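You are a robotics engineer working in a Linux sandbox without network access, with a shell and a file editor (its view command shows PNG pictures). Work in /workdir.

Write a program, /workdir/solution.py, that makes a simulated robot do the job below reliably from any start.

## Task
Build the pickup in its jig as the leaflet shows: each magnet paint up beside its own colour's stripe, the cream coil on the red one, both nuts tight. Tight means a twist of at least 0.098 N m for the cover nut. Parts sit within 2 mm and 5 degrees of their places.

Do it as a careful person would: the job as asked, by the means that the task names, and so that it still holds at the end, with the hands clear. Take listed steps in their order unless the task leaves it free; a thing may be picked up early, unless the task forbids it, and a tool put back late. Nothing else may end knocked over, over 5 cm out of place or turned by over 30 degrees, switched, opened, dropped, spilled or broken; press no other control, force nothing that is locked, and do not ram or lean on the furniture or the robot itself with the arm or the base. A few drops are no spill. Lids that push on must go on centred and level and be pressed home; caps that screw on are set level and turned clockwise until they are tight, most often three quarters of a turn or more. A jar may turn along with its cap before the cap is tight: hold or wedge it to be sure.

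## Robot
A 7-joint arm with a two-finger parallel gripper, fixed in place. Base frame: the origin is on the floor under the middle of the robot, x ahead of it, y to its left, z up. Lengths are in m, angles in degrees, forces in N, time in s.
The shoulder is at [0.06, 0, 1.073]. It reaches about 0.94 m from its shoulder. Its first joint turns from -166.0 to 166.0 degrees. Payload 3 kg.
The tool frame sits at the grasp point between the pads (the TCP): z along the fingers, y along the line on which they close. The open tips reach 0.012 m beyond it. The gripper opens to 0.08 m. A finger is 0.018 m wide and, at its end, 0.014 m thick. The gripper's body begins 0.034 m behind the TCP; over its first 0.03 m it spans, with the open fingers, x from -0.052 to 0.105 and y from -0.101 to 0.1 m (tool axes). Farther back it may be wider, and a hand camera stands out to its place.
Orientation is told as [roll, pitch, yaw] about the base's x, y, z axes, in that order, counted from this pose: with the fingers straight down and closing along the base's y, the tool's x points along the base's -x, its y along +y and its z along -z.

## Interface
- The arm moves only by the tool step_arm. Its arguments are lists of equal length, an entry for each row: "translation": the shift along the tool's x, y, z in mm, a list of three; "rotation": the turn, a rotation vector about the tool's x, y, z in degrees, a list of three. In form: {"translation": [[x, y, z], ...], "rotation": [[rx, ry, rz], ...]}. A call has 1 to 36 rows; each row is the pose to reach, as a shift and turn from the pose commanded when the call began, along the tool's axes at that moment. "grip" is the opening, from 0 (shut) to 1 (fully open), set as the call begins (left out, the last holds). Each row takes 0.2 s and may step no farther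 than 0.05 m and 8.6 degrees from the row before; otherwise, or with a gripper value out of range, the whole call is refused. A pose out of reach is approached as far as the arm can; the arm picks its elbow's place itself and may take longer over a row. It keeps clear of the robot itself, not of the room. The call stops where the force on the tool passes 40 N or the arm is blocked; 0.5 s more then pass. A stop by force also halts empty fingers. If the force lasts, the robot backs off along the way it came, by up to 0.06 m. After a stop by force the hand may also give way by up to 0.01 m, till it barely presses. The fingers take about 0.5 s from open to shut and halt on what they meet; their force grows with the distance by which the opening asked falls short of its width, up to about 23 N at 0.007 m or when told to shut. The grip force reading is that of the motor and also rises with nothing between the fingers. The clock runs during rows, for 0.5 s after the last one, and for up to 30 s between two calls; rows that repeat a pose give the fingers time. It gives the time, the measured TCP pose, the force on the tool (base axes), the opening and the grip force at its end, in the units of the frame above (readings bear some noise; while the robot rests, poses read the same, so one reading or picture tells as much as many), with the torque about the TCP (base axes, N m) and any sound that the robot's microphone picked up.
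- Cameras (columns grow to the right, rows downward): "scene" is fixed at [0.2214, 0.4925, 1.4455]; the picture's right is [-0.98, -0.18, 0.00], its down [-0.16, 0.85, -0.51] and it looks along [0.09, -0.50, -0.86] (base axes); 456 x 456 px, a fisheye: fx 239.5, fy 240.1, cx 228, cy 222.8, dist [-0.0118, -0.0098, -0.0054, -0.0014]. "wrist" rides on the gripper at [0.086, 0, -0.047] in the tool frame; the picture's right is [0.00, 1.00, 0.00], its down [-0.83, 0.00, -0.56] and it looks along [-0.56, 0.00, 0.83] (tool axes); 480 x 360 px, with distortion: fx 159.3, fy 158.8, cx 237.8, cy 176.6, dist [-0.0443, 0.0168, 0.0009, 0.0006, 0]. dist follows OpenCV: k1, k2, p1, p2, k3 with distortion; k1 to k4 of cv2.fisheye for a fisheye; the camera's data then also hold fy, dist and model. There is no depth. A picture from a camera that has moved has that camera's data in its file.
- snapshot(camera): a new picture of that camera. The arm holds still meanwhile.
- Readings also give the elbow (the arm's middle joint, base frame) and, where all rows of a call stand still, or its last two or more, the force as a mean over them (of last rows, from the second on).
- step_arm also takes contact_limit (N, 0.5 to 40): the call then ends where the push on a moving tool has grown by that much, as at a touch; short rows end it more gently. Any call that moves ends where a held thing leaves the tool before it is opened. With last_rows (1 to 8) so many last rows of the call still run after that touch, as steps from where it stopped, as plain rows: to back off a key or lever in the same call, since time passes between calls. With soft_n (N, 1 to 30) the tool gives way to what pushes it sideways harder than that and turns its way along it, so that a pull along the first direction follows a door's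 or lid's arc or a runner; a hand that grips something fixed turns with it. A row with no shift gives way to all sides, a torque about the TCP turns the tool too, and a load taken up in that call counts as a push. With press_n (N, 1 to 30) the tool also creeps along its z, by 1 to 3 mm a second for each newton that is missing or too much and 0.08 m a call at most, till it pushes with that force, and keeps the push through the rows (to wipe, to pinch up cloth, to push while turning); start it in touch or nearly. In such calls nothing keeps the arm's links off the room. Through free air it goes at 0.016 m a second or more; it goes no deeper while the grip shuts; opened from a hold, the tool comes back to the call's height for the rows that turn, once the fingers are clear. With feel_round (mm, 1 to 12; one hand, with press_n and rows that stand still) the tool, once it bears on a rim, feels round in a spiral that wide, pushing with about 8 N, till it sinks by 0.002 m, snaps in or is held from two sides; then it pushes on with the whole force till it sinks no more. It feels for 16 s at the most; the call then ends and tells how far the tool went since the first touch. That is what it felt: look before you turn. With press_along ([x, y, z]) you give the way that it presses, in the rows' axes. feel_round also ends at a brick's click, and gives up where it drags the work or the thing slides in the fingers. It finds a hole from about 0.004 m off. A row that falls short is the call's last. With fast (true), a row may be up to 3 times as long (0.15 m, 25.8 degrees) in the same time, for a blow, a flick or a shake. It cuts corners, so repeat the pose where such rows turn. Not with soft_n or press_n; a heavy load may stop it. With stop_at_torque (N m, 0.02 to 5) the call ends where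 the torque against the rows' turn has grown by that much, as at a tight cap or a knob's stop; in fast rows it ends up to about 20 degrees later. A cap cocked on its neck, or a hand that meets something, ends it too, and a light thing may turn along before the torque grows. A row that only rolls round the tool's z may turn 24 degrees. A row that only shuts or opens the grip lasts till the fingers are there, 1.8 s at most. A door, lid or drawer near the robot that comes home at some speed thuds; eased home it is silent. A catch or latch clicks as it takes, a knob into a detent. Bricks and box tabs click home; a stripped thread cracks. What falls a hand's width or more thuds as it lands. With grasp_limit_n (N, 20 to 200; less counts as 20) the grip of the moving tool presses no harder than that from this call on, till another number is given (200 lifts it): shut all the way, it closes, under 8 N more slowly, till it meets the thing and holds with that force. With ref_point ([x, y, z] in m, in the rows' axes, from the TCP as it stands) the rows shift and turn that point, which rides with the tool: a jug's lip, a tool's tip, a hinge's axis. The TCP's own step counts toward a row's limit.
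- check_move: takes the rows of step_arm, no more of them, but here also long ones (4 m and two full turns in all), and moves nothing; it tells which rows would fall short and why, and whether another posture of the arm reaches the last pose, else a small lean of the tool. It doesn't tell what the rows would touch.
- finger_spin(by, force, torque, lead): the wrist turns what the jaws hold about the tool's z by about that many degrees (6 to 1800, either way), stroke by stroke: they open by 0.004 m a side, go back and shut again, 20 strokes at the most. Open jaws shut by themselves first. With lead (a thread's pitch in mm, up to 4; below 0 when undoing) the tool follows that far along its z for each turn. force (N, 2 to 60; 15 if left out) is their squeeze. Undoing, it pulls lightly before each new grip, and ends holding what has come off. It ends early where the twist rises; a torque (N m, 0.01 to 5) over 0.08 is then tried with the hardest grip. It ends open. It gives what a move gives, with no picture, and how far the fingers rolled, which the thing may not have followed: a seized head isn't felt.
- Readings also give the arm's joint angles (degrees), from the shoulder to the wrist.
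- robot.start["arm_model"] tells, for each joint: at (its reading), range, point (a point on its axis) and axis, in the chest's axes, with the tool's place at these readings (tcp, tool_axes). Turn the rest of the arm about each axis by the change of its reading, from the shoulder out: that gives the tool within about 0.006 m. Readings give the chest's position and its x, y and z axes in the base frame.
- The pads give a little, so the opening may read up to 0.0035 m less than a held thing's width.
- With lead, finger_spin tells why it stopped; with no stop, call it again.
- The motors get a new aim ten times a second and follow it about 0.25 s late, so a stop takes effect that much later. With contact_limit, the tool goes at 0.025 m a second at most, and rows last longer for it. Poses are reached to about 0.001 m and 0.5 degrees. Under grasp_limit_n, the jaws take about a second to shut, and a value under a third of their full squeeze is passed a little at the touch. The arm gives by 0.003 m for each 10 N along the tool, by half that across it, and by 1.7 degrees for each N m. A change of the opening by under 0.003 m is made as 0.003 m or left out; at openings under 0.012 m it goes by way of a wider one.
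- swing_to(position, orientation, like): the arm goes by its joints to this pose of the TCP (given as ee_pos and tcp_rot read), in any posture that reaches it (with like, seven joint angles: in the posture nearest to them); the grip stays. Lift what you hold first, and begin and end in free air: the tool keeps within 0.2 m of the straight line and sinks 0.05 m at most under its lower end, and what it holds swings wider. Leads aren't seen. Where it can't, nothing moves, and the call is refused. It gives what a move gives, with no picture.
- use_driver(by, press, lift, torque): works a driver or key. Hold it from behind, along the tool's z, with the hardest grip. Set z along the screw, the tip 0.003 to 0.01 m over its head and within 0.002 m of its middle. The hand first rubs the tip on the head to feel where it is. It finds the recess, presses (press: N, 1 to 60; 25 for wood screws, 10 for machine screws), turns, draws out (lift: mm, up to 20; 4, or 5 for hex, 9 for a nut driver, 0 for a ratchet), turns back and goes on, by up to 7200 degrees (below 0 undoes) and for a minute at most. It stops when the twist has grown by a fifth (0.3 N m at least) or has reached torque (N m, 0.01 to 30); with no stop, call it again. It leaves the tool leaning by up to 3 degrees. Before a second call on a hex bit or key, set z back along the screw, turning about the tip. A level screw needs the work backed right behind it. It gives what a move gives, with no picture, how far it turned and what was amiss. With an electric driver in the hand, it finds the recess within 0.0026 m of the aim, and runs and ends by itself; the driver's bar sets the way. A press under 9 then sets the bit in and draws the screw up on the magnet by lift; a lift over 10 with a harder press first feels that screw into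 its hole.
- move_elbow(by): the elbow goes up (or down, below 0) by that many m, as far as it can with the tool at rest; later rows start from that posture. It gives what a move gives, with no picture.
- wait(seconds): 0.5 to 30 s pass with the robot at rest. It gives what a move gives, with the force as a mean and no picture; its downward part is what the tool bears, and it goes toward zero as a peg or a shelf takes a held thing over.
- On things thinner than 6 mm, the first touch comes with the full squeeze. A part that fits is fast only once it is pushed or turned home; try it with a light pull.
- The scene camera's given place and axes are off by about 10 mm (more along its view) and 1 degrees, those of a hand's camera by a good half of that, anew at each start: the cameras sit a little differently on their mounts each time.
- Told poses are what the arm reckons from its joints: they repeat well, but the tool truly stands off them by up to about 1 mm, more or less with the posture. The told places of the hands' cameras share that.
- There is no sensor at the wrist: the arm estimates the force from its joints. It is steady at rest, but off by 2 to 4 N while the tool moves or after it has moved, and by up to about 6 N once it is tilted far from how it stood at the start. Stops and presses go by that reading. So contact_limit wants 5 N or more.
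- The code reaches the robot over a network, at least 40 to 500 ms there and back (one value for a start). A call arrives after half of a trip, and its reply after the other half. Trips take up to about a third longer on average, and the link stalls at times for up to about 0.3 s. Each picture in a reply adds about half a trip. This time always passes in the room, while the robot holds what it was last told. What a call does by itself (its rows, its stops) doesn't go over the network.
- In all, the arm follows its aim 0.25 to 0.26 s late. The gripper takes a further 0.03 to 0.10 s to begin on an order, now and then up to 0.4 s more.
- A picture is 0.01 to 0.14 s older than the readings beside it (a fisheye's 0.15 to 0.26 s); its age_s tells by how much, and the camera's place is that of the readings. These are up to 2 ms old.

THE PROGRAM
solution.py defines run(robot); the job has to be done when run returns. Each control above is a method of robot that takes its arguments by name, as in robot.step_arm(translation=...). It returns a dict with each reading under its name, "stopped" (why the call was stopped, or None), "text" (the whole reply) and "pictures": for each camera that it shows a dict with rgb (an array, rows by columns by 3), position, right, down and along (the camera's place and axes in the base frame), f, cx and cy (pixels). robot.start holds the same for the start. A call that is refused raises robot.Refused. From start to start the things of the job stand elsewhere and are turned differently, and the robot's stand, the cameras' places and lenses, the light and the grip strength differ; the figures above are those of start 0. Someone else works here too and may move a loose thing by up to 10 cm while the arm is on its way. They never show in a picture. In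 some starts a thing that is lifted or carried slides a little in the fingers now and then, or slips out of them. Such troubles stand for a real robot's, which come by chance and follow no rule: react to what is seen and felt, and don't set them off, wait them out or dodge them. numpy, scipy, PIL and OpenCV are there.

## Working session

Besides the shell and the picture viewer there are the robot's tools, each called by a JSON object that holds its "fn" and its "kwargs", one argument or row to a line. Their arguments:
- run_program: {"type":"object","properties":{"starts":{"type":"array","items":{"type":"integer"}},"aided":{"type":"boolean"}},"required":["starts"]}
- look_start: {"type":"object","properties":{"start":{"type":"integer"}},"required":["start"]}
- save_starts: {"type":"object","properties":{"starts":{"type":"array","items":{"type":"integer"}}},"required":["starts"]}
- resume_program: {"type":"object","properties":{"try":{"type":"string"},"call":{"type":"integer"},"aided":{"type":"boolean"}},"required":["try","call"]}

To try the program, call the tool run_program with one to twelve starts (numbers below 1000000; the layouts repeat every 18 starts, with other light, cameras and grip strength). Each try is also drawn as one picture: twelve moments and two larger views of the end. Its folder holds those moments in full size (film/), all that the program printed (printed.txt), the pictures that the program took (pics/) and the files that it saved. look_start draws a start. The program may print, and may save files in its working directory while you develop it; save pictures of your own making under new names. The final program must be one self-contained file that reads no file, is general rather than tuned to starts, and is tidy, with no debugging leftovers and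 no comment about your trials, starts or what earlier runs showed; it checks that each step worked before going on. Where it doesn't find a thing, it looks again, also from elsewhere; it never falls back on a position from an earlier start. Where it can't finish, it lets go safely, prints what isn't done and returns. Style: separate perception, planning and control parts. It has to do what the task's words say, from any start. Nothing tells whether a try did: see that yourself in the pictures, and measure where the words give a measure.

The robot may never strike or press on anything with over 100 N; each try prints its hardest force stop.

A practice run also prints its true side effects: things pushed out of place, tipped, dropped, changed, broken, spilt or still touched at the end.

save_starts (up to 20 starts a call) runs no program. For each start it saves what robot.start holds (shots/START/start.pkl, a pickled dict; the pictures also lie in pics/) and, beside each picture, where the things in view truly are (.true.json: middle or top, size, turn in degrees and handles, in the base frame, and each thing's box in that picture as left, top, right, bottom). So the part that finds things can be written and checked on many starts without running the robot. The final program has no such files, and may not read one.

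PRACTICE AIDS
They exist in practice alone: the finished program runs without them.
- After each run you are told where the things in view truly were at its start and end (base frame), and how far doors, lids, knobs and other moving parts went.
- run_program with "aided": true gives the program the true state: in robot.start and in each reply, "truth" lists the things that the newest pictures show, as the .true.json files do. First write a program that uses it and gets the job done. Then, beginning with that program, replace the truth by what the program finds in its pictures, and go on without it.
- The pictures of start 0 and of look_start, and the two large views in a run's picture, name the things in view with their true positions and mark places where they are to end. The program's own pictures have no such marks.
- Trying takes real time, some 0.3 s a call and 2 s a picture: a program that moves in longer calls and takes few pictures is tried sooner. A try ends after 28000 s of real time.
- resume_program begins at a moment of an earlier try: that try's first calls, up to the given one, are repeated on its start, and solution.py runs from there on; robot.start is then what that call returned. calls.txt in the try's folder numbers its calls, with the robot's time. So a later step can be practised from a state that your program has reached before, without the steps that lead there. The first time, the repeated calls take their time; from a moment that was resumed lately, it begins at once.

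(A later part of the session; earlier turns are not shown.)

```bash
cd /workdir; sed -n 1,420p src/p9_job.py
```

```text
# ======================================================================================
# Control: getting to know the bench
# ======================================================================================

HIGH_Z = BENCH_Z + 0.31
OPEN_HAND = Hand(FULL_GAP / MM)

# Tool poses round the jig that show the camera's mount: ahead and aside (m), height (m), turn and lean.
CALIBRATION_LOOKS = [(0, 0, 0.14, 0, 0), (0.05, 0, 0.085, 0, 22), (0.03, 0, 0.06, 0, 0), (-0.005, 0, 0.085, 0, -22),
                     (0.05, 0, 0.065, -90, 0), (0.02, 0, 0.1, -45, 0), (0.02, 0, 0.1, 45, 0), (0.05, 0, 0.065, 90, 0),
                     (0, 0.12, 0.145, 0, 0), (0, -0.1, 0.145, 0, 0)]
# Tool places in the bench's frame from which all of the bench is seen.
SURVEY_LOOKS = ([(x, y, 0.157) for x, way in ((-0.34, 1), (-0.14, -1), (0.06, 1), (0.25, -1))
                 for y in (-0.15, -0.01, 0.12)[::way]]
                + [(0.25, -0.15, 0.3), (0.44, -0.1, 0.3), (0.42, 0.2, 0.3), (0.25, 0.15, 0.3), (0.05, 0.04, 0.3)])
# Camera places in the bench's frame from which the work in the jig is checked.
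WORK_LOOKS = [(0.09, -0.05, 0.175), (-0.03, -0.05, 0.175), (-0.03, 0.05, 0.175), (0.09, 0.05, 0.175)]


class Scout:
    """Takes the hand camera round, and keeps what is known of the bench."""

    def __init__(self, robot):
        self.arm = Arm(robot)
        self.built = []
        self.phantoms = []    # finds that a closer look didn't bear out
        self.jig = self.survey = self.planner = self.record = None

    def travel(self, target):
        route = target and self.planner.route(self.arm.pose, target, Hand(self.arm.gap, load=self.arm.load))
        if not route:
            raise Setback("there is no free way for the hand")
        self.arm.go(route)

    def straighten_arm(self):
        """Brings the elbow back to the top, from where it drifts as the wrist turns."""
        arm, bench = self.arm, self.planner.bench
        home = Pose.tool(bench.at([0, -0.05, 0.157]), bench.yaw + 90)
        with suppress(Setback):
            self.travel(home)
        arm.follow(line(arm.pose, arm.pose.at_height(HIGH_Z)))
        arm.reach_out(home.at_height(HIGH_Z))
        arm.move(home)

    def find_jig(self):
        arm, tried = self.arm, []
        guesses = spot_jig(arm.snapshot()) + spot_jig(arm.snapshot("scene"))
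        for _ in range(8):
            guesses = [(score, pose) for score, pose in guesses if 0.3 < flat_distance(pose.p, SHOULDER) < 0.85
                       and all(flat_distance(pose.p, place) > 0.1 for place in tried)]
            tried.append(max(guesses, key=lambda guess: guess[0])[1].p if guesses
                         else SHOULDER + 0.6 * heading(45 * len(tried)))
            way = bearing(tried[-1] - SHOULDER)
            arm.reach_out(Pose.tool(tried[-1] - 0.1 * heading(way), way).at_height(HIGH_Z))
            arm.set_gap(FULL_GAP / MM)
            view = arm.look()
            seen = spot_jig(view)
            score, jig, met = max(((score, *stripes_in(view, pose, (10, 10, 10, 0, 0, 5))) for score, pose in seen),
                                  key=lambda fit: fit[0] + fit[2])
            if met > 0.5 and score + met > 1.05:
                return jig.at_height(JIG_Z)
            guesses += seen
        raise Setback("the jig isn't to be seen")

    def measure_jig(self):
        arm, jig = self.arm, self.find_jig()
        ahead, views = bench_frame(jig).yaw + 90, []
        arm.move(Pose.tool(jig.p, ahead).at_height(HIGH_Z))
        for forward, aside, height, spin, lean in CALIBRATION_LOOKS:
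            place = jig.p + forward * heading(ahead + spin) + aside * heading(ahead + 90) + height * UP
            views.append(arm.look_from(Pose.tool(place, ahead + spin, lean)))
        mount, jig, agreeing = calibrate(views, jig)
        if agreeing < len(views) - 3:
            raise Setback("the pictures of the jig don't agree")
        arm.mount, self.jig = mount, jig

    def look_over_bench(self, wanted):
        """Surveys the bench for the wanted kinds of parts; gives the views of the bench and of the jig."""
        bench = bench_frame(self.jig)
        if self.planner:
            self.straighten_arm()
        views = [self.arm.look_from(Pose.tool(bench.at(place), bench.yaw + 90)) for place in SURVEY_LOOKS]
        work_views = self.look_over_work()
        self.survey = Survey(views + work_views, self.jig, self.built, wanted, self.phantoms, self.survey)
        self.planner = Planner(self.survey, self.arm.snags)
        self.record = self.record or Record(work_views, self.strays())
        return views, work_views

    def look_over_work(self):
        """Views of the jig from the same four places each time, so that they can be compared."""
        arm, bench = self.arm, bench_frame(self.jig)
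        tool = Pose.tool(np.zeros(3), bench.yaw + 180, 25)
        looks = [tool.shifted(bench.at(place) - tool.at(CAMERA_AT)) for place in WORK_LOOKS]
        if self.planner:
            self.travel(reachable(looks[0], 12 * MM))
        return [arm.look_from(look) for look in looks]

    def look_round(self, place):
        """Views from above, on all sides of a place."""
        views = []
        for way in range(0, 360, 60):
            if look := self.planner.overlook(place + 0.07 * heading(way), self.planner.bench.yaw + 180, 0.16):
                self.travel(look)
                views.append(self.arm.look())
        return views

    def strays(self):
        """The loose parts on the jig."""
        return [thing for thing in self.survey.loose if (np.abs(self.jig.local(thing.pose.p))[:2] < JIG.half[:2]).all()]

    def inspect(self, thing, earlier=()):
        """Takes a picture and updates the thing's pose from it; a thing that isn't there is forgotten."""
        views = [*earlier, self.arm.look()]
        pose, shown = recognise(thing, views)
        if shown < (0.35 if thing.kind.small else 0.45):
            self.survey.things.remove(thing)
            self.phantoms.append(thing)
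            raise Missing(f"the {thing.kind.name} isn't where it was seen")
        thing.pose = pose
        return views

    def visit(self, thing):
        """Looks at a thing from close above it."""
        yaw = self.planner.bench.yaw + 90
        if grasp := self.planner.any_grasp(thing):
            yaw = (thing.pose @ grasp).yaw
        self.travel(self.planner.viewpoint(thing, yaw))
        views = self.inspect(thing)
        if thing.kind in COILS:
            self.travel(self.planner.overlook(thing.pose.p, yaw, 0.12))
            views = self.inspect(thing, views)
            if rounder_ahead(thing, views[-1]) < 0:
                thing.pose = thing.pose @ Pose.level([0, 0, 0], 180)
        return views

    def search(self, kind, place, seats=()):
        """Looks for a fallen part round a place and on the jig."""
        sheet = Sheet(Pose.level(place).at_height(BENCH_Z), 0.2, 0.2, MM)
        views = self.look_round(sheet.frame.p)
        work_views = self.look_over_work() if flat_distance(place, self.jig.p) < 0.24 else []
        return Search(self.survey, sheet, views, work_views, self.record).find(kind, seats)


# ======================================================================================
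# Control: handling the parts
# ======================================================================================

class Handler(Scout):
    """Takes parts up and sets them down."""

    def take(self, thing, grasp, views):
        """Shuts the fingers on a thing and leaves it standing."""
        handling = HANDLING[thing.kind]
        over = max(thing.top - (thing.pose @ grasp).p[2] + TIP, 0) + 14 * MM
        self.travel(self.planner.above(thing.pose @ grasp, OPEN_HAND, over))
        self.inspect(thing, views)
        tool = self.arm.grip(thing.pose @ grasp, handling.opening, (handling.width - 3.5, handling.width + 2), thing.kind.name)
        self.survey.things.remove(thing)
        return tool

    def lift(self, load):
        self.arm.load = load
        self.arm.move(self.arm.pose.lifted(12 * MM), step=4 * MM)

    def pick(self, thing, grasp, views):
        self.lift(Thing(thing.kind, centred(self.take(thing, grasp, views).inverse() @ thing.pose, thing.kind)))

    def let_go(self, opening):
        """Opens the fingers and draws the hand up."""
        self.arm.set_gap(opening)
        self.arm.move(self.planner.above(self.arm.pose, OPEN_HAND, 30 * MM), step=0.01)
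        self.arm.set_gap(FULL_GAP / MM)

    def set_down(self, tool, kind=None):
        """Sets the load on the bare bench, where it is then of the given kind."""
        arm, load = self.arm, self.arm.load
        self.travel(tool and tool.lifted(12 * MM))
        arm.look()
        ended = arm.lower(tool.lifted(-0.5 * MM), 6).tool
        if ended.p[2] > tool.p[2] + 12 * MM:
            raise Setback("something is in the way on the bench")
        middle = (ended @ load.pose).at(load.kind.half[2] * UP)
        self.survey.things.append(Thing(kind or load.kind, Pose.level(middle, (ended @ load.pose).yaw).at_height(BENCH_Z), 3.0))
        self.let_go(arm.gap + 12)

    def slide(self, rest, target):
        """Slides the magnet rest along the bench by one of its rails."""
        arm, views = self.arm, self.visit(rest)
        grasp = self.planner.any_grasp(rest)
        if not grasp or not target:
            raise Setback("the magnet rest can't be slid")
        self.take(rest, grasp, views)
        start = arm.pose
        end = start.shifted(target.p - rest.pose.p)
        arm.follow([start.lifted(2 * MM), *line(start.lifted(2 * MM), end.lifted(2 * MM), 4 * MM), end], contact_limit=20)
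        for thing in [*riders(rest, self.survey.loose), rest]:
            thing.pose = thing.pose.shifted((arm.pose.p - start.p) * (1, 1, 0))
        self.survey.things.append(rest)
        self.let_go(HANDLING[REST].opening)

    def hover(self, tool, height=20 * MM):
        self.travel(self.planner.above(tool, OPEN_HAND, height))
        self.arm.look()

    def touch(self, tool):
        """Lowers the shut fingertips onto something; tells how far over the given pose they meet it, in mm."""
        self.hover(tool)
        self.arm.set_gap(0)
        return (self.arm.lower(tool.lifted(-2.5 * MM), 6).tool.p[2] - tool.p[2]) / MM

    def drag(self, fallen):
        """Draws a fallen part along under the fingertips; gives the place where it then is."""
        arm, shift = self.arm, self.planner.way_out(fallen)
        tool = self.planner.drag(fallen, shift)
        if not tool:
            raise Setback(f"the hand can't get at the {fallen.kind.name}")
        self.touch(tool)
        arm.follow(line(arm.pose, arm.pose.shifted(shift), 2 * MM), press_n=7, press_along=(-UP @ arm.pose.R).tolist())
        arm.aim = arm.reading()
        self.let_go(0)
        return fallen.middle.p + shift

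    def lift_off(self, fallen, sequel=lambda fallen: True):
        """Brings a fallen part to a free spot that suits the sequel, or else a little way on; gives where it then is."""
        grasp = self.planner.rough_grasp(fallen)
        if not grasp:
            return self.drag(fallen)
        tool, width, opening = grasp
        self.hover(tool, fallen.skin[:, 2].max() + TIP + 14 * MM - tool.p[2])
        tool = self.arm.grip(tool, opening, (min(width, fallen.kind.half.min() / MM), opening), fallen.kind.name)
        self.lift(self.planner.rough_load(fallen, tool))
        middle = (tool @ self.arm.load.pose).inverse() @ fallen.middle
        self.set_down(self.planner.put_down(self.arm.load, fallen.middle.p,
                                            lambda thing: sequel(Fallen(fallen.kind, thing.pose @ middle))))
        return self.survey.things.pop().pose.p

    def topple(self, fallen):
        """Pushes over a part that stands on its edge; gives the place where it then is."""
        poses = self.planner.topple(fallen)
        if not poses:
            return self.lift_off(fallen, self.planner.topple)
        self.hover(poses[0])
        self.arm.set_gap(0)
        self.arm.lower(poses[0])
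        self.arm.follow(poses, contact_limit=12)
        self.let_go(0)
        return poses[-1].p

    def turn_over(self, fallen):
        """Lets a magnet that lies paint down fall end over end; gives the place where it then is."""
        arm, poses = self.arm, self.planner.somersault(fallen)
        if not poses:
            return self.lift_off(fallen, self.planner.somersault)
        self.hover(poses[0])
        arm.grip(poses[0], 31, (18, 24), fallen.kind.name)
        arm.go(poses)
        arm.set_gap(45)
        arm.move(arm.pose.lifted(0.07), step=5 * MM)
        arm.move(Pose(arm.pose.p, poses[0].R))
        arm.set_gap(FULL_GAP / MM)
        return 2 * poses[-1].p - fallen.middle.p


# ======================================================================================
# Control: the job
# ======================================================================================

class Job(Handler):
    """Works through the leaflet's steps, and takes up again after each setback."""

    PATIENCE = 6    # setbacks in a row

    def __init__(self, robot):
        super().__init__(robot)
        self.todo = list(BUILD)
        self.rest_home = None    # where the magnet rest stood, while it is slid away from there

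    # ---- getting a part into the fingers

    def seat_for(self, thing):
        return next(seat for seat in self.todo if seat.kind is thing.kind.part)

    def next_grasp(self, thing):
        """The grasp that brings a part on its way: into its seat or, for a lying pole, onto its foot."""
        if thing.kind is LYING_POLE:
            return self.planner.scoop(thing)
        seat = self.seat_for(thing)
        return self.planner.fitting_grasp(thing, seat, self.jig @ Pose.level(np.array(seat.at) * MM))

    def move_aside(self, thing, views=None):
        """Takes a part to a free spot, if possible one from which it can go on in one move."""
        views = views or self.visit(thing)
        grasp = self.planner.any_grasp(thing)
        if not grasp:
            return self.make_room(thing)
        self.pick(thing, grasp, views)
        self.set_down(self.planner.put_down(self.arm.load, thing.pose.p, self.next_grasp))

    def make_room(self, thing):
        rests = [rest for rest in self.survey.of_kind(REST) if riders(rest, [thing])]
        if blocker := self.planner.blocker(thing):
            self.move_aside(blocker)
        elif rests:
            self.rest_home = self.rest_home or rests[0].pose
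            self.slide(rests[0], self.planner.slide(rests[0]))
        else:
            self.survey.things.remove(thing)
            self.retrieve(thing.kind.part, self.lift_off(Fallen.like(thing)))

    def clear_jig(self):
        for _ in range(12):
            if strays := self.strays():
                self.move_aside(max(strays, key=lambda thing: (bool(self.planner.any_grasp(thing)), thing.belief)))
        if self.record.strays:
            self.record = Record(self.look_over_work(), self.strays())

    def choose(self, kind):
        """The loose part of a kind that is surest and easiest to take."""
        things = [thing for thing in self.survey.loose if thing.kind.part is kind]
        if not things:
            raise Missing(f"no {kind.name} is to be seen")
        things.sort(key=lambda thing: (thing.kind is LYING_POLE, -thing.belief))
        return next((thing for thing in things if self.next_grasp(thing)), things[0])

    def fetch(self, seat):
        """Ends with a part for the seat in the fingers, held so that it can go in."""
        for _ in range(6):
            thing = self.choose(seat.kind)
            views = self.visit(thing)
            grasp = self.next_grasp(thing)
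            if not grasp:
                self.move_aside(thing, views)
                continue
            self.pick(thing, grasp, views)
            if thing.kind is seat.kind:
                return
            self.set_down(self.planner.stand_up(self.arm.load, thing.pose.p), POLE)
        raise Setback(f"the {seat.kind.name} can't be taken as its seat needs")

    # ---- putting it in

    def place_of(self, seat):
        """The seat's pose, reckoned from the part that takes it."""
        place = (self.built[0].pose if self.built else self.jig) @ Pose.level(np.array(seat.at) * MM)
        if seat.kind is POLE:
            coil = min((thing for thing in self.built if thing.kind in COILS), key=lambda c: flat_distance(c.pose.p, place.p))
            return coil.pose @ Pose.level([seat.at[0] * MM, 0, 0])
        return place

    def insert(self, seat):
        arm = self.arm
        tool = self.planner.tool_at(self.place_of(seat), seat.kind, arm.load.pose.inverse())
        self.travel(tool.lifted(seat.hover * MM))
        view = arm.look()
        tool = tool.shifted((view.tool.p - anchored(view, self.jig).tool.p) * (1, 1, 0))
        ended = arm.lower(tool.lifted(seat.release * MM), 12 if seat.kind is POLE else 8).tool
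        highest = tool.p[2] + (max(seat.release, 0) + {POLE: 3, NUT: 7}.get(seat.kind, 2)) * MM
        if ended.p[2] > highest and arm.feel_in().tool.p[2] > highest:
            raise Setback(f"the {seat.kind.name} stops short of its seat")
        if seat.kind is NUT and not arm.screw(tool, seat.opening):
            raise Astray("the nut doesn't tighten", NUT, tool.p)
        self.let_go(seat.opening)

    def feels_seated(self, seat):
        """Whether the fingertips meet the part at the height that it has in its seat."""
        thing = Thing(seat.kind, self.place_of(seat))
        high = self.touch(self.planner.probe(thing))
        self.let_go(0)
        return -1.5 < high < 2.5

    def tick_off(self, seat, views):
        """Enters a part as built, and measures the parts that take the next ones."""
        self.todo.remove(seat)
        self.built.append(Thing(seat.kind, self.place_of(seat)))
        self.survey.things.append(self.built[-1])
        self.record = Record(views, self.strays())
        takers = {POLE: [BASEPLATE], COVER: [], NUT: []}.get(seat.kind, [BASEPLATE, *COILS])
        views = [anchored(view, self.jig) for view in views]
        for thing in self.built:
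            if thing.kind in takers:
                thing.pose = seated_pose(thing, views) or thing.pose

    def do_step(self):
        seat = self.todo[0]
        if abs(self.arm.reply["joint angles"][2]) > 30:
            self.straighten_arm()
        self.clear_jig()
        self.fetch(seat)
        self.insert(seat)
        place = self.place_of(seat)
        if not self.feels_seated(seat):
            raise Astray(f"the {seat.kind.name} isn't felt in its seat", seat.kind, place.p)
        views = self.look_over_work()
        if not seat.kind.small and not seated_pose(Thing(seat.kind, place), [anchored(view, self.jig) for view in views]):
            raise Astray(f"the {seat.kind.name} isn't seen in its seat", seat.kind, place.p)
        self.tick_off(seat, views)

    # ---- after a setback

    def open_seats(self, kind):
        """The seats whose turn it is, if they are for that kind; a nut can't drop into its seat."""
        return [seat for seat in self.todo if seat.kind is kind is self.todo[0].kind and kind is not NUT]

    def retrieve(self, kind, place):
        """Finds a part near a place and, unless it is in a seat, gets it to lie properly on the bench."""
        for _ in range(6):
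            seats = self.open_seats(kind)
            fallen = self.search(kind, place, [self.place_of(seat) for seat in seats])
            if not fallen:
                return
            seat = next((seat for seat in seats if fallen.is_at(self.place_of(seat))), None)
            if seat and self.feels_seated(seat):
                return self.tick_off(seat, self.look_over_work())
            if not fallen.on_bench or fallen.to_be_tipped:
                place = self.lift_off(fallen)
            elif kind is not POLE and fallen.lie == "sideways":
                place = self.topple(fallen)
            elif fallen.paint_down:
```

```bash
cd /workdir; sed -n 420,500p src/p9_job.py; cat src/p6_lost.py
```

```text
            elif fallen.paint_down:
                place = self.turn_over(fallen)
            else:
                self.survey.things.append(fallen.thing())
                with suppress(Missing):
                    return self.visit(self.survey.things[-1])
                place = self.lift_off(fallen)

    def lacking(self):
        """The kinds of which fewer parts are known than are still needed."""
        known, needed = [thing.kind.part for thing in self.survey.loose], [seat.kind for seat in self.todo]
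        return [kind for kind in dict.fromkeys(needed) if known.count(kind) < needed.count(kind)]

    def take_stock(self):
        """Surveys the bench, and searches all of it for the parts that the survey lacks."""
        views, work_views = self.look_over_bench([seat.kind for seat in self.todo])
        for kind in self.lacking():
            seats = [self.place_of(seat) for seat in self.open_seats(kind)]
            if fallen := Search(self.survey, self.survey.sheet, views, work_views, self.record).find(kind, seats):
                self.retrieve(kind, fallen.middle.p)

    def free_hand(self):
        arm = self.arm
        if arm.load:
            arm.move(arm.pose.lifted(0.02), step=5 * MM)
            self.set_down(self.planner.put_down(arm.load, arm.pose.p))
        elif self.planner:
            self.let_go(max(arm.gap + 6, 20))

    def recover(self, setback):
        """Gets hand and bench back into a known state."""
        if isinstance(setback, Missing) and not self.lacking():
            return
        self.free_hand()
        if not self.jig:
            self.measure_jig()
        if isinstance(setback, Astray):
            self.retrieve(setback.kind.part, setback.place)
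        self.take_stock()

    # ---- the whole job

    def put_rest_back(self):
        if self.rest_home and not any(seat.kind in MAGNETS for seat in self.todo):
            for rest in self.survey.of_kind(REST):
                self.slide(rest, self.rest_home)
                self.rest_home = None

    def leave(self):
        """Lets go of anything that is still held, on what is under it, and takes the hand clear."""
        arm = self.arm
        with suppress(Setback, arm.robot.Refused):
            self.free_hand()
        with suppress(Setback, arm.robot.Refused):
            if arm.load:
                arm.lower(arm.pose.lifted(BENCH_Z - arm.pose.at(arm.load.pose.p)[2]), 6)
                arm.set_gap(arm.gap + 12)
        arm.follow(line(arm.pose, arm.pose.at_height(HIGH_Z)))

    def run(self):
        setback, in_a_row = Setback("nothing is known yet"), 0
        while self.todo and in_a_row < self.PATIENCE:
            try:
                if setback:
                    self.recover(setback)
                setback = None
                self.put_rest_back()
                if self.todo:
                    self.do_step()
                in_a_row = 0
            except (Setback, self.arm.robot.Refused) as trouble:
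                print("Setback:", trouble)
                setback, in_a_row = trouble, in_a_row + 1
        self.leave()
        print("Not done: " + ", ".join(seat.kind.name for seat in self.todo) if self.todo else "The pickup is built.")
        if self.rest_home:
            print("Not done: the magnet rest isn't back in its place.")


def run(robot):
    Job(robot).run()


# ======================================================================================
# Perception: a part that has fallen, and may lie any way up and on anything
# ======================================================================================

BARE, WOODEN, WORK, UNKNOWN = range(4)


@dataclass
class Fallen:
    kind: Kind
    middle: Pose    # a magnet's z axis points out of its paint

    @staticmethod
    def like(thing):
        """The same for a part that is known."""
        middle = thing.pose.lifted(thing.kind.half[2])
        return Fallen(POLE, Pose(middle.p, middle.R @ turn("y", 90))) if thing.kind is LYING_POLE else Fallen(thing.kind, middle)

    @property
    def skin(self):
        return self.middle.at(self.kind.skin()[0])

    @property
    def lie(self):
        """One of "upright", "sideways" and "askew"."""
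        slopes = np.degrees(np.arccos(np.minimum(np.abs(self.middle.R[2]), 1)))
        leeway = 25 if self.kind.small else 10
        if slopes[2] < leeway:
            return "upright"
        return "sideways" if (slopes[2] > 90 - leeway if self.kind.round else slopes[1] < leeway) else "askew"

    @property
    def on_bench(self):
        return self.lie != "askew" and self.middle.p[2] < BENCH_Z + self.kind.half[2 if self.lie == "upright" else 1] + 3 * MM

    @property
    def to_be_tipped(self):
        """A nut on its side falls onto its face if it is let go at a slant."""
        return self.kind is NUT and self.lie == "sideways"

    @property
    def paint_down(self):
        return self.kind in MAGNETS and self.middle.R[2, 2] < 0

    @property
    def yaw(self):
        """The heading of its length."""
        return bearing(self.middle.R[:, 2 if self.kind.round else 0])

    def is_at(self, seat):
        """Whether it may have dropped into a seat; of a pole in its hole too little shows to tell how it stands."""
        off = flat_distance(self.middle.p, seat.p)
        if self.kind.small:
            return off < 6 * MM
        return off < 2.5 * MM and abs(wrap(self.yaw - seat.yaw, 180)) < 4 and self.lie == "upright" and not self.paint_down

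    def thing(self):
        """The level part that stands for it."""
        kind = LYING_POLE if self.kind is POLE and self.lie != "upright" else self.kind
        foot = BENCH_Z if self.on_bench else self.skin[:, 2].min()
        return Thing(kind, Pose.level(self.middle.p, self.yaw).at_height(foot), 3.0)


@dataclass
class Record:
    """Views of the jig from a time when the work was in order, and the loose parts that stood on it then."""
    views: list
    strays: list


class Witness:
    """One view's evidence on a sheet: 1 where it shows something that shouldn't be there, -1 where it doesn't."""

    def __init__(self, view, earlier, sheet, heights, labels):
        self.view, self.sheet, self.eye = view, sheet, view.camera.p
        self.foot = sheet.index(self.eye)
        self.depth, label = self.cast(heights, labels)
        colours, seen = sheet.lay(view)
        tint = tint_of(cv2.GaussianBlur(colours, (0, 0), 0.7))
        seen &= np.linalg.norm(sheet.points - self.eye, axis=-1) < 0.36
        self.evidence = np.zeros(seen.shape, np.float32)
        for plain, leeway in ((BARE, 0.1), (WOODEN, 0.2)):
            cells = seen & sheet.shrunk(label == plain, 2 * MM)
            if cells.any():
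                stray = np.linalg.norm((tint[cells] - np.median(tint[cells], 0))[:, 1:], axis=1)
                self.evidence[cells] = 2 * ramp(stray, leeway, 2 * leeway) - 1
        if earlier:
            cells = seen & ~sheet.shrunk(label != WORK, 2 * MM) & sheet.shrunk(label != UNKNOWN, 2 * MM)
            before = tint_of(cv2.GaussianBlur(sheet.lay(earlier)[0], (0, 0), 0.7))
            jostled = np.clip(tint, cv2.erode(before, sheet.disc(2 * MM)), cv2.dilate(before, sheet.disc(2 * MM)))
            self.evidence[cells] = sum(ramp(np.linalg.norm((tint - was)[cells] * (1, 2, 2), axis=1), 0.1, 0.3)
                                       for was in (before, jostled)) - 1
        self.evidence = cv2.GaussianBlur(self.evidence, (0, 0), 1.0)

    def nearness(self, z):
        return (self.eye[2] - z) / (self.eye[2] - BENCH_Z)

    def cast(self, heights, labels):
        """The height and label at which each line of sight first meets something known."""
        depth, label = np.full(heights.shape, BENCH_Z), labels.copy()
        for z in BENCH_Z + np.r_[1.5:50:1.5, 55:140:10] * MM:
            scale = self.nearness(z)
            there, what = (cv2.warpAffine(layer, np.c_[scale * np.eye(2), (1 - scale) * self.foot], heights.shape[::-1],
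                                          flags=cv2.INTER_NEAREST | cv2.WARP_INVERSE_MAP) for layer in (heights, labels))
            depth[there >= z], label[there >= z] = z, what[there >= z]
        return depth, label

    def says(self, points):
        """The evidence for each point; none where it would be hidden."""
        cells = self.sheet.cells(self.foot + (self.sheet.index(points) - self.foot) / self.nearness(points[..., 2:]))
        return self.evidence[cells] * (points[..., 2] > self.depth[cells] - 1.5 * MM)


class Search:
    """Fits a part's body to all that the views show beyond what is known to be there."""

    def __init__(self, survey, sheet, views, work_views, record):
        self.sheet = sheet
        self.heights = survey.ground[survey.sheet.cells(survey.sheet.index(sheet.points))].astype(np.float32)
        labels = np.where(np.abs(self.heights - BENCH_Z) < MM, BARE, UNKNOWN).astype(np.uint8)
        for thing in survey.things + record.strays:
            label = WORK if thing.kind is JIG or thing in survey.built else WOODEN if thing.kind in (HOLDER, REST) else UNKNOWN
            for cells, top in thing.plan(sheet):
                cells &= self.heights < top
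                self.heights[cells], labels[cells] = top, label
        pairs = [(view, None) for view in views] + list(zip(work_views, record.views))
        self.witnesses = [witness for witness in (Witness(*pair, sheet, self.heights, labels) for pair in pairs)
                          if witness.evidence.any()]

    def shown(self, skin, middles, axes):
        """For each placement, the areas (mm2) of its outlines that the views bear out, and that they speak of at all."""
        points, normals = (np.einsum("hij,nj->hni", axes, vectors).astype(np.float32) for vectors in skin)
        points += middles[:, None]
        borne, spoken = 0.0, 1.0
        for witness in self.witnesses:
            towards = witness.eye - middles
            areas = np.maximum(np.einsum("hni,hi->hn", normals, towards / np.linalg.norm(towards, axis=1, keepdims=True)), 0)
            evidence = witness.says(points) * areas
            borne, spoken = borne + evidence.sum(1), spoken + np.abs(evidence).sum(1)
        return borne, spoken

    def rate(self, kind, middles, axes):
        """High where the body fills what is shown and stands free of the rest."""
        return 1.4 * self.shown(kind.skin(), middles, axes)[0] - 0.4 * self.shown(kind.skin(3.0), middles, axes)[0]

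    def resting(self, kind, middles, axes):
        """The middles at the heights at which the bodies bear on what is under them."""
        points = np.einsum("hij,nj->hni", axes, kind.skin(-1.5)[0])
        under = self.heights[self.sheet.cells(self.sheet.index(points + middles[:, None]))]
        return np.c_[middles[:, :2], (np.maximum(under, BENCH_Z) - points[..., 2]).max(1) + 1.5 * MM]

    def seeds(self, kind):
        """Rough placements (middles, axes), the likeliest first."""
        points = np.dstack([self.sheet.points[..., :2], np.maximum(self.heights, BENCH_Z)])
        votes = np.max([sum(witness.says(points + rise * MM * UP) for witness in self.witnesses) for rise in (5, 14)], 0)
        votes = cv2.GaussianBlur(votes.astype(np.float32), (0, 0), 0.6 * kind.half[1] / self.sheet.cell)
        spots = [points[spot] for _, spot in self.sheet.peaks(votes, 40, 0.8 * kind.half[1])]
        ways = [turn("xz", (roll, yaw)) for roll in (0, 90) for yaw in range(0, 180, 30 if kind.round else 12)]
        middles, axes = map(np.array, zip(*product(spots, ways)))
        middles = self.resting(kind, middles, axes)
        order = np.argsort(-self.shown(kind.skin(), middles, axes)[0])
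        return middles[order], axes[order]

    def refine(self, kind, start, level):
        """Climbs from a placement to the best one near it, tipping it or not; gives its rating and the placement."""
        chance, best, middle, axes, sunk = np.random.default_rng(0), -np.inf, start.p, start.R, 0.0
        reach = kind.half[1:].max() / 2
        swing = reach / kind.half[[1, 0, 0]].clip(kind.half[2])
        for spread in np.geomspace(1, 0.1, 12):
            steps = spread * chance.normal(size=(50, 6)) * (chance.random((50, 6)) < 0.6)
            if level:
                tried, sinks = Rotation.from_rotvec(steps[:, 5:] * swing[2] * UP).as_matrix() @ axes, 0 * steps[:, 2]
            else:
                tried, sinks = axes @ Rotation.from_rotvec(steps[:, 3:] * swing).as_matrix(), sunk + steps[:, 2] * reach / 2
            middles = self.resting(kind, middle + steps[:, :3] * reach, tried) - sinks[:, None] * UP
            ratings = self.rate(kind, middles, tried) - 15 * np.abs(sinks) / MM
            if ratings[k := ratings.argmax()] > best:
                best, middle, axes, sunk = ratings[k], middles[k], tried[k], sinks[k]
        return best, Pose(middle, axes)

    def find(self, kind, seats=()):
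        """The part as it lies, or None; `seats` are the places into which it may have dropped."""
        starts = []
        for start in map(Pose, *self.seeds(kind)):
            if len(starts) < 4 and all(flat_distance(start.p, other.p) > 2 * kind.half[1]
                                       or abs(start.R[:, 2] @ other.R[:, 2]) < 0.6 for other in starts):
                starts.append(start)
        level = [self.refine(kind, start, True) for start in starts]
        tipped = [self.refine(kind, start, False) for _, start in level]
        seated = [(self.rate(kind, place.p[None], place.R[None])[0], place)
                  for place in (seat.lifted(kind.half[2]) for seat in seats)]
        middle = max(((favour * rating, pose) for favour, found in ((1.15, seated), (1.1, level), (1, tipped))
                      for rating, pose in found), key=lambda entry: entry[0])[1]
        (borne,), (spoken,) = self.shown(kind.skin(), middle.p[None], middle.R[None])
        if borne < max(0.25 * spoken, 3 * kind.half[0] * kind.half[1] / MM ** 2):
            return None
        if kind in MAGNETS:
            middle = max((middle, Pose(middle.p, middle.R @ turn("x", 180))), key=lambda way: self.paint_on(kind, way))
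        return Fallen(kind, middle)

    def paint_on(self, magnet, middle):
        """How much of a magnet's +z face shows paint; a middling share if no view shows that face."""
        face = middle.at([(x, 0, magnet.half[2]) for x in np.linspace(-0.03, 0.03, 7)])
        views = [witness.view for witness in self.witnesses
                 if middle.local(witness.eye)[2] > 0.2 * np.linalg.norm(witness.eye - middle.p) and witness.view.sees(face).all()]
        tints = [tint_of(view.sample(view.project(face[None]))) - view.bench_tint for view in views]
        return materials_of(np.vstack(tints))["red" if magnet is RED_MAGNET else "blue"].mean() if views else 0.4
```

```bash
cd /workdir; cat src/p7_plan.py
```

```text
# ======================================================================================
# Planning: the leaflet's steps, and how the parts are held (mm)
# ======================================================================================

@dataclass(frozen=True, eq=False)
class Seat:
    """One part's place in the pickup, and the way in."""
    kind: Kind
    at: tuple        # in the jig's frame
    tip: float       # the fingertips over the part's underside
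    hover: float     # the part over its place for the last look
    release: float   # the part over its place as the fingers open; a neighbour may keep them from going lower
    opening: float   # of the fingers as they let go


BUILD = [
    Seat(BASEPLATE, (0, 0, 0), 7, 9, -0.5, 64),
    Seat(RED_MAGNET, (0, -ROW_Y, 2), 1.5, 18, -0.5, 28),
    Seat(BLUE_MAGNET, (0, ROW_Y, 2), 2.5, 18, 4.3, 28),
    Seat(BLACK_COIL, (0, ROW_Y, 8), 7, 12, -0.5, 28),
    Seat(CREAM_COIL, (0, -ROW_Y, 8), 10.5, 18, 4.3, 28),
    *[Seat(POLE, (x, y, 8), 13, 23, 8, 15) for x in HOLE_XS for y in (ROW_Y, -ROW_Y)],
    Seat(COVER, (0, 0, 8.5), 7, 22, -1, 68),
    *[Seat(NUT, (x, 0, 25), 4, 16, 0, 26) for x in STUD_XS],
]


NUT_TORQUE, NUT_PITCH, NUT_TURNS = 0.098, 0.7, 6.6


@dataclass(frozen=True)
class Handling:
    width: float     # between the pads
    opening: float   # of the fingers on the way down
    tips: tuple      # heights of the fingertips over the underside, best first
    fitting: list    # places of the fingers (x, y, yaw) from which the part can go into its seat
    spare: list      # further ones, good for moving it


def along(*offsets):
    return [(x, 0, yaw) for x in offsets for yaw in (0, 180)]


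def around(*offsets):
    return [(*(offset * heading(yaw))[:2], yaw) for offset in offsets for yaw in range(0, 360, 15)]


HANDLING = {
    BASEPLATE: Handling(52.6, 66, (7, 10.5), along(-26, 26), along(-38, 38)),
    **dict.fromkeys(MAGNETS, Handling(22, 31, (1.5,), along(0), along(-13, 13))),
    **dict.fromkeys(COILS, Handling(22.4, 33, (7, 10.5), along(0), along(-18, 18))),
    COVER: Handling(57.6, 70, (7, 13.4), along(0), along(-20, 20)),
    POLE: Handling(9.5, 21, (13,), around(0), around(-4, 4)),
    LYING_POLE: Handling(9.5, 19, (1.8,), [], along(0, -5, 5)),
    NUT: Handling(15, 26, (4,), around(0), around(-4, 4)),
    REST: Handling(8, 20, (8,), [], [(x, y, yaw) for x in (-29, 29) for y in (-46, -30, 0, 30, 46) for yaw in (90, 270)]),
}

# A lying pole is taken with the tool leaning one way and stood up with it leaning the other.
SCOOP_LEAN, STAND_LEAN = 40, -50
SCOOP_AT = np.array([7.8, 0.0, 16.4]) * MM


# ======================================================================================
# Planning: reach and room
# ======================================================================================

def wrist_turn(tool):
    """The tool's heading from the line out of the shoulder, unwrapped as the wrist's range has it."""
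    return wrap(tool.yaw - bearing(tool.p - SHOULDER) - 45) + 45


def reach_left(tool):
    """How much farther the arm could stretch with the tool at this pose."""
    wrist, axis = tool.p - SHOULDER, tool.R[:, 2]
    return 0.719 - np.hypot(wrist @ axis - 0.207, np.linalg.norm(np.cross(wrist, axis)) - 0.088)


def strain(tool):
    """The cost of a pose to the arm; infinite where it can't be taken."""
    if reach_left(tool) < 4 * MM or not -108 < wrist_turn(tool) < 198:
        return np.inf
    return 0.3 * ((wrist_turn(tool) - 45) / 150) ** 2 + np.exp(-reach_left(tool) / (8 * MM))


def reachable(tool, spare=3 * MM):
    """The pose, drawn in towards the shoulder as far as the arm needs."""
    while reach_left(tool) < spare:
        tool = tool.shifted(MM * (SHOULDER - tool.p) / np.linalg.norm(SHOULDER - tool.p))
    return tool


def line(start, end, step=0.03):
    """Poses from just after `start` to `end`, each within a row's limits of the one before."""
    swing = Rotation.from_matrix(start.R.T @ end.R).as_rotvec()
    count = int(np.ceil(max(np.linalg.norm(end.p - start.p) / step, start.angle_to(end) / 8.2, 1e-6)))
    return [Pose(start.p + (end.p - start.p) * k / count, start.R @ Rotation.from_rotvec(swing * k / count).as_matrix())
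            for k in range(1, count + 1)]


def riders(rest, things):
    """The magnets that lie on the rest."""
    return [thing for thing in things if thing.kind in MAGNETS and flat_distance(thing.pose.p, rest.pose.p) < 0.06]


def centred(pose, kind):
    """A part's pose in the tool's frame, once the pads have squared it between them."""
    middle, axes = pose.at(kind.half[2] * UP), pose.R
    if not kind.round:
        axes = Rotation.align_vectors([[0, np.sign(axes[1, 1]), 0]], [axes[:, 1]])[0].as_matrix() @ axes
    return Pose(middle * (1, 0, 1) - axes @ (kind.half[2] * UP), axes)


class Hand:
    """The room that the hand takes: its body, the fingers' sweep from `width` to `opening` (mm), and its load."""

    def __init__(self, opening, width=None, load=None):
        inner, outer = (opening if width is None else width) / 2, opening / 2
        boxes = [((-35, -105, -250), (35, 105, -31)), ((-55, -53, -250), (108, 53, -31))]
        for side, (half, thickness, end) in product((-1, 1), ((9, 14, TIP / MM), (10, 19, 2), (12, 28, -8))):
            low, high = sorted((side * inner, side * (outer + thickness)))
            boxes.append(((-half, low, -250), (half, high, end)))
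        self.low, self.high = np.array(boxes, float).transpose(1, 0, 2) * MM
        self.corners = np.array([corner for box in zip(self.low, self.high) for corner in product(*zip(*box))])
        self.load = load

    def gaps(self, tool, points):
        """The distance from each box to the nearest of the points."""
        local = tool.local(points)[:, None]
        gaps = np.linalg.norm(local - np.clip(local, self.low, self.high), axis=2).min(0, initial=1.0)
        if self.load:
            local = (tool @ self.load.pose).local(points)
            far = np.array([self.load.kind.size[0] / 2, self.load.kind.size[1] / 2, 250]) * MM
            beyond = local - np.clip(local, far * (-1, -1, 0), far)
            gaps = np.append(gaps, np.linalg.norm(beyond, axis=1).min(initial=1.0))
        return gaps


class Planner:
    """Chooses grasps, viewpoints, free spots and routes on a surveyed bench."""

    def __init__(self, survey, snags):
        self.survey, self.snags = survey, snags
        self.bench = survey.sheet.frame

    def obstacles(self, but=(), near=None):
        points = np.vstack([self.survey.clutter] + [thing.pose.at(thing.kind.tops)
                                                    for thing in self.survey.things if thing not in but])
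        return points if near is None else points[np.linalg.norm((points - near)[:, :2], axis=1) < 0.3]

    def crowding(self, tool, hand, points, least=1 * MM):
        """The cost of the hand's nearness to the points; infinite where it comes nearer than `least` to them or the bench."""
        corners = tool.at(hand.corners)
        if (corners[self.survey.depth(corners) > 0, 2] < BENCH_Z + least).any():
            return np.inf
        if hand.load:
            corners = np.vstack([corners, (tool @ hand.load.pose).at(hand.load.kind.tops[::7] * (1, 1, 0))])
        near = ((points > corners.min(0) - 0.015) & (points < corners.max(0) + 0.015)).all(1)
        gaps = hand.gaps(tool, points[near])
        return np.exp(-gaps / (3 * MM)).sum() if gaps.min() >= least else np.inf

    def toil(self, tool):
        """The cost of a pose to the arm, and of its likeness to those that went wrong."""
        return strain(tool) + 2 * sum(flat_distance(tool.p, snag.p) < 0.02 and tool.angle_to(snag) < 20 for snag in self.snags)

    def cheapest(self, options, hand, points, least=1 * MM):
        """The best tool pose of options [(cost, pose)], or None."""
        best, best_cost = None, np.inf
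        for cost, tool in sorted(((cost + self.toil(tool), tool) for cost, tool in options), key=lambda option: option[0]):
            if cost < best_cost and (cost := cost + self.crowding(tool, hand, points, least)) < best_cost:
                best, best_cost = tool, cost
        return best

    def best_grasp(self, thing, options, but=()):
        """The best of the options, as the tool's pose in the thing's frame; None if there is no room or reach."""
        handling = HANDLING[thing.kind]
        tool = self.cheapest([(cost, thing.pose @ grasp) for cost, grasp in options],
                             Hand(handling.opening, handling.width), self.obstacles([thing, *but], thing.pose.p))
        return tool and thing.pose.inverse() @ tool

    @staticmethod
    def grasp_at(handle, tip, pitch=0.0, roll=0.0):
        x, y, yaw = handle
        axes = turn("z", yaw) @ FINGERS_DOWN @ turn("yx", (pitch, roll))
        return Pose(np.array([x, y, tip]) * MM - TIP * axes[:, 2], axes)

    def fitting_grasp(self, thing, seat, place):
        """A level grasp from which the thing can go straight to its place."""
        grasps = [self.grasp_at(handle, seat.tip) for handle in HANDLING[thing.kind].fitting]
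        return self.best_grasp(thing, [(strain(self.tool_at(place, seat.kind, grasp)), grasp) for grasp in grasps])

    def any_grasp(self, thing, but=()):
        """A grasp that is good for moving the thing; the tool leans if it must."""
        handling = HANDLING[thing.kind]
        rolls = (0, -6, 6, -12, 12) if thing.kind in MAGNETS else (0,)
        options = []
        for handle, tip, pitch, roll in product(handling.fitting + handling.spare, handling.tips, range(-30, 43, 6), rolls):
            cost = 0.3 * (handle in handling.spare) + (tip != handling.tips[0]) + abs(pitch) / 15 + abs(roll) / 6
            tip = max(tip, 1.8 + 9 * abs(np.sin(np.radians(pitch))) * (thing.kind not in MAGNETS))
            options.append((cost, self.grasp_at(handle, tip, pitch, roll)))
        return self.best_grasp(thing, options, but)

    def scoop(self, pole):
        """The leaning grasp from which a lying pole can be stood up."""
        return self.best_grasp(pole, [(0, Pose.level([0, 0, 0], yaw) @ Pose.tool(SCOOP_AT, 0, SCOOP_LEAN)) for yaw in (0, 180)])

    def blocker(self, thing):
        """A loose part without which the thing could be grasped."""
        near = [other for other in self.survey.loose if other is not thing and other.kind is not REST
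                and flat_distance(other.pose.p, thing.pose.p) < 0.15]
        near.sort(key=lambda other: flat_distance(other.pose.p, thing.pose.p))
        return near[0] if near and self.any_grasp(thing, but=near) else None

    def tool_at(self, place, kind, grasp):
        """The tool's pose that puts a part, so grasped, in its place."""
        if kind.round:
            turns = [self.bench.yaw + 180 - (place @ grasp).yaw]
        else:
            turns = [0] if kind in COILS else [0, 180]
        return min((place @ Pose.level([0, 0, 0], yaw) @ grasp for yaw in turns), key=strain)

    def viewpoint(self, thing, yaw):
        """A tool pose from which the camera looks down on the thing from close by."""
        top, options = thing.pose.at_height(thing.top).p, []
        for spin, ahead, height, lean in product(range(-180, 180, 30), np.arange(-0.1, 0.12, 0.03),
                                                 (0.045, 0.07, 0.1, 0.14), (0, 35)):
            tool = Pose.tool(top + ahead * heading(yaw + spin) + height * UP, yaw + spin, lean)
            _, down, away = (tool @ Pose(CAMERA_AT, CAMERA_AXES)).local(top)
            if -0.8 < down / away < 0.6:
                options.append((abs(spin) / 120 + 20 * abs(0.05 - ahead) + 15 * height + lean / 35, tool))
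        return self.cheapest(options, Hand(FULL_GAP / MM), self.obstacles(near=top), least=10 * MM)

    def overlook(self, place, yaw, lowest):
        """A tool pose with the camera over a place and looking nearly straight down."""
        options = []
        for spin, height in product(range(-180, 180, 30), lowest + np.array([0, 0.02, 0.05, 0.1])):
            tool = Pose.tool(np.zeros(3), yaw + spin, 25)
            options.append((abs(spin) / 120 + 40 * height, tool.shifted(place + height * UP - tool.at(CAMERA_AT))))
        return self.cheapest(options, Hand(FULL_GAP / MM), self.obstacles(near=place), least=10 * MM)

    def probe(self, thing):
        """The tool's pose with the shut fingertips on the middle of a seated part."""
        tool = Pose.tool(thing.pose.p, self.bench.yaw + 180)
        points = np.vstack([self.obstacles(near=tool.p), thing.pose.at(thing.kind.tops)])
        under = points[(np.abs(tool.local(points))[:, :2] < (9 * MM, 14 * MM)).all(1)]
        return tool.at_height(under[:, 2].max() + TIP)

    def above(self, tool, hand, least):
        """The tool lifted by `least`, or by as much more as the hand needs to be clear."""
        points = self.obstacles(near=tool.p)
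        poses = [tool.lifted(by) for by in np.arange(least, 0.3, 0.004)]
        return next((pose for pose in poses if self.crowding(pose, hand, points, 5 * MM) < np.inf), poses[-1])

    def free_spots(self, kind, near, yaws):
        """Poses on the bare bench with room round a part, the handiest first."""
        tree = KDTree(self.obstacles()[:, :2])
        rim = kind.tops[::max(1, len(kind.tops) // 60)]
        spots = []
        for x, y, yaw in product(np.arange(-0.36, 0.34, 0.015), np.arange(-0.21, 0.12, 0.015), yaws):
            spot = self.bench @ Pose.level([x, y, 0], yaw)
            if self.survey.depth(spot.p) > 0.04 and flat_distance(spot.p, SHOULDER) < 0.74:
                room = tree.query(spot.at(rim)[:, :2], distance_upper_bound=0.05)[0].min()
                if room > 0.015:
                    spots.append((flat_distance(spot.p, near) - 15 * min(room, 0.045), spot))
        return [spot for _, spot in sorted(spots, key=lambda entry: entry[0])]

    def put_down(self, load, near, suits=lambda thing: True):
        """The tool's pose that sets the load down where it has room, and if possible where it `suits` what follows."""
        handling, points, grasp = HANDLING[load.kind], self.obstacles(), load.pose.inverse()
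        hand = Hand(handling.opening, handling.width)
        yaws = range(0, 360, 90)
        fallback = None
        for spot in self.free_spots(load.kind, near, yaws)[:200]:
            tool = spot @ grasp
            if strain(tool) < 0.4 and self.crowding(tool.lifted(0.012), hand, points, 6 * MM) < np.inf:
                if suits(Thing(load.kind, spot)):
                    return tool
                fallback = fallback or tool
        return fallback

    def stand_up(self, load, near):
        """The tool's pose that stands a scooped pole by the front edge, with the camera hanging over that edge."""
        front, options = self.survey.sheet.y[self.survey.front], []
        for x in np.arange(-0.4, 0.36, 0.02):
            tool = Pose.tool(np.zeros(3), self.bench.yaw + 90, STAND_LEAN)
            foot = (tool @ load.pose).at(np.array([(-10, 0, 4.75), (10, 0, 4.75)]) * MM)
            tool = tool.shifted(self.bench.at([x, front + 0.048, 0]) - foot[foot[:, 2].argmin()])
            options.append((flat_distance(tool.p, near) + 10 * max(0.0, 0.5 - flat_distance(tool.p, SHOULDER)), tool))
        return self.cheapest(options, Hand(40, 0), self.obstacles(), least=1 * MM)

    def slide(self, rest):
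        """Where the rest can be slid to bring its magnets nearer."""
        tree = KDTree(self.obstacles([rest, *riders(rest, self.survey.loose)])[:, :2])
        for distance, veer in product((0.065, 0.05, 0.035), (0, -20, 20, -40, 40)):
            shift = distance * heading(bearing(SHOULDER - rest.pose.p) + veer)
            if all(tree.query((rest.pose.at(REST.tops) + share * shift)[:, :2])[0].min() > 5 * MM for share in (0.5, 1)):
                return rest.pose.shifted(shift)
        return None

    def rough_grasp(self, fallen):
        """A nearly upright grasp on a fallen part: the tool's pose, and the part's width and the fingers' opening (mm)."""
        kind, points, options = fallen.kind, self.obstacles(near=fallen.middle.p), []
        step = {"upright": 30, "sideways": 90}.get(fallen.lie, 180) if kind.round else 180
        best_lean = -18 if fallen.to_be_tipped else 0
        offsets = (0, -5, 5) if kind.small else (-28, 28, -38, 38) if kind is BASEPLATE else (0, -14, 14, -28, 28)
        for spin, along in product(range(0, 360, step), offsets):
            frame = Pose.level(fallen.middle.p, fallen.yaw + spin) @ Pose.level([along * MM, 0, 0])
            x, y, z = frame.local(fallen.skin).T / MM
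            y, z = y[np.abs(x) < 9], z[np.abs(x) < 9]
            width, flank = np.ptp(y), min(z[y < y.min() + 0.5].max(), z[y > y.max() - 0.5].max())
            for depth, play, lean in product((7, 4.5, 2.8), (12, 7, 4), (0, -18, 18, 36)):
                tool = Pose.tool(frame.at(np.array([0, y.min() + width / 2, flank - depth]) * MM), frame.yaw, lean)
                lowest = BENCH_Z + (1.5 + 9 * abs(tool.R[2, 0])) * MM
                tool = tool.at_height(max(tool.p[2], lowest)).shifted(-TIP * tool.R[:, 2])
                cost = (abs(along) * MM / kind.half[0] + 3 / depth + 10 / play + abs(lean - best_lean) / 15
                        + 2 * (step == 90 and spin % 180 > 0))
                options.append((cost + self.toil(tool), tool, width, width + play))
        return next((grasp for cost, *grasp in sorted(options, key=lambda option: option[0]) if cost < np.inf
                     and grasp[2] * MM < FULL_GAP and self.crowding(grasp[0], Hand(grasp[2], grasp[1]), points) < np.inf), None)

    @staticmethod
    def rough_load(fallen, tool):
        """What stands for a roughly held part when it is set down: its flattest way, unless it is to tip over."""
        body = tool.local(fallen.skin)
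        tips = np.array([(x, 0, TIP + MM) for x in (-9 * MM, 9 * MM)])
        leans = [SCOOP_LEAN] if fallen.to_be_tipped else range(-15, SCOOP_LEAN, 5)
        held = min((Pose.tool(np.zeros(3), 0, lean) for lean in leans),
                   key=lambda pose: np.ptp(pose.at(body)[:, 2]) + 0.02 * MM * pose.tilt)
        foot = np.r_[held.at(body.mean(0))[:2], held.at(np.vstack([body, tips]))[:, 2].min()]
        return Thing(fallen.kind, held.shifted(-foot).inverse())

    def way_out(self, fallen):
        """The shift that best draws a fallen part clear of its neighbours and to where it can be grasped."""
        skin, points = fallen.skin, self.obstacles()
        barriers = KDTree(points[(points[:, 2] <= BENCH_Z) | (points[:, 2] > skin[:, 2].min() + 2 * MM), :2])
        inward = heading(bearing(self.bench.at([0, -0.1, 0]) - fallen.middle.p))

        def merit(way):
            room = np.mean([np.minimum(barriers.query((skin + by * way)[:, :2])[0] / 0.015, 1) for by in (0.01, 0.02, 0.03)])
            freed = self.rough_grasp(Fallen(fallen.kind, fallen.middle.shifted(0.03 * way))) is not None
            return room + 0.2 * freed + 0.15 * way @ inward + 0.1 * abs(way @ heading(fallen.yaw))

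        return 0.03 * max((heading(fallen.yaw + spin) for spin in range(0, 360, 30)), key=merit)

    def drag(self, fallen, shift):
        """The tool's pose with the shut fingertips on a fallen part, from which they can draw it along."""
        skin, options = fallen.skin, []
        for yaw, lean, ahead, aside in product(range(0, 360, 30), (0, -12, 12, -24, 24), (0, -5, 5), (0, -9, 9)):
            tips = Pose.level(fallen.middle.p, yaw) @ Pose.level([ahead * MM, aside * MM, 0])
            x, y, z = tips.local(skin).T
            height = (z + x * np.tan(np.radians(lean)))[(np.abs(x) < 9 * MM) & (np.abs(y) < 14 * MM)].max()
            tool = Pose.tool(tips.p + height * UP, yaw, lean)
            options.append(((abs(ahead) + abs(aside) + abs(lean)) / 10 + strain(tool.shifted(shift)),
                            tool.shifted(-TIP * tool.R[:, 2])))
        points = np.vstack([self.obstacles(near=fallen.middle.p), self.survey.clutter - shift])
        return self.cheapest(options, Hand(0), points, 0.5 * MM)

    def can_fall(self, kind, foot):
        """Whether there is bare bench for a part to fall flat at this pose."""
        flat = foot.at(kind.tops)
        return self.survey.depth(flat).min() > 0.012 and KDTree(flat[:, :2]).query(
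            self.obstacles(near=foot.p)[:, :2])[0].min(initial=1) > 5 * MM

    def can_pass(self, poses, hand):
        points = self.obstacles(near=poses[0].p)
        return all(self.toil(pose) < 1.5 and self.crowding(pose, hand, points) < np.inf for pose in poses)

    def topple(self, fallen):
        """The shut fingertips' way that pushes a part off its edge, a magnet onto its bare side; None without room."""
        _, height, thickness = 2 * fallen.kind.half
        foot, yaw = fallen.middle.at_height(BENCH_Z).p, bearing(-fallen.middle.R[:, 2])
        for way, spin in product((yaw,) if fallen.kind in MAGNETS else (yaw, yaw + 180), (0, 180)):
            touch = foot - (thickness / 2 + 9 * MM) * heading(way) + (height - 4 * MM + TIP) * UP
            keys = [Pose.tool(touch + ahead * MM * heading(way) + rise * MM * UP, way + spin)
                    for ahead, rise in ((-5, 0), (0, 0), (8, 5), (22, 4))]
            flat = Pose.level(foot + (thickness + height) / 2 * heading(way), way + 90)
            if self.can_fall(fallen.kind, flat) and self.can_pass(keys, Hand(0)):
                return keys[:1] + [pose for start, end in zip(keys, keys[1:]) for pose in line(start, end, 2.5 * MM)]
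        return None

    def somersault(self, fallen):
        """The tool's way that takes a magnet by one end and stands it past upright on the other; None without room."""
        length, grasp = 2 * fallen.kind.half[0], self.grasp_at((86, 0, 180), 2.7, -8)
        for yaw in (fallen.yaw, fallen.yaw + 180):
            foot = Pose.level(fallen.middle.p - length / 2 * heading(yaw), yaw).at_height(BENCH_Z)
            poses = [foot @ Pose(angle / 50 * MM * UP, turn("y", -angle)) @ grasp for angle in np.linspace(0, 100, 26)]
            sideways = -0.6 < heading(yaw) @ heading(bearing(foot.p - SHOULDER)) < 0.3    # as the wrist bends only so far back
            flat = foot @ Pose.level([-0.6 * length, 0, 0])
            if sideways and self.can_fall(fallen.kind, flat) and self.can_pass(poses, Hand(31, 22)):
                return poses
        return None

    def route(self, start, end, hand):
        """The lowest way between two poses that keeps clear of everything; None if there is none."""
        spin = wrist_turn(end) - wrist_turn(start) + wrap(bearing(end.p - SHOULDER) - bearing(start.p - SHOULDER))
        unspun = Pose(end.p, turn("z", -spin) @ end.R)
        count = int(np.ceil(max(np.linalg.norm(end.p - start.p) / 0.015, (abs(spin) + start.angle_to(unspun)) / 4, 1)))
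        lean = Rotation.from_matrix(start.R.T @ unspun.R).as_rotvec()
        points = self.obstacles()
        for height in np.arange(min(start.p[2], end.p[2]), BENCH_Z + 0.4, 0.008):
            first, last = (pose.at_height(max(height, pose.p[2])) for pose in (start, end))
            way = [reachable(Pose(first.p + (last.p - first.p) * share,
                                  turn("z", spin * share) @ start.R @ Rotation.from_rotvec(lean * share).as_matrix()))
                   for share in np.linspace(0, 1, count + 1)]
            if all(self.crowding(pose, hand, points, 10 * MM) < np.inf for pose in way):
                return line(start, first) + way[:-1:2] + [last] + line(last, end)
        return None
```

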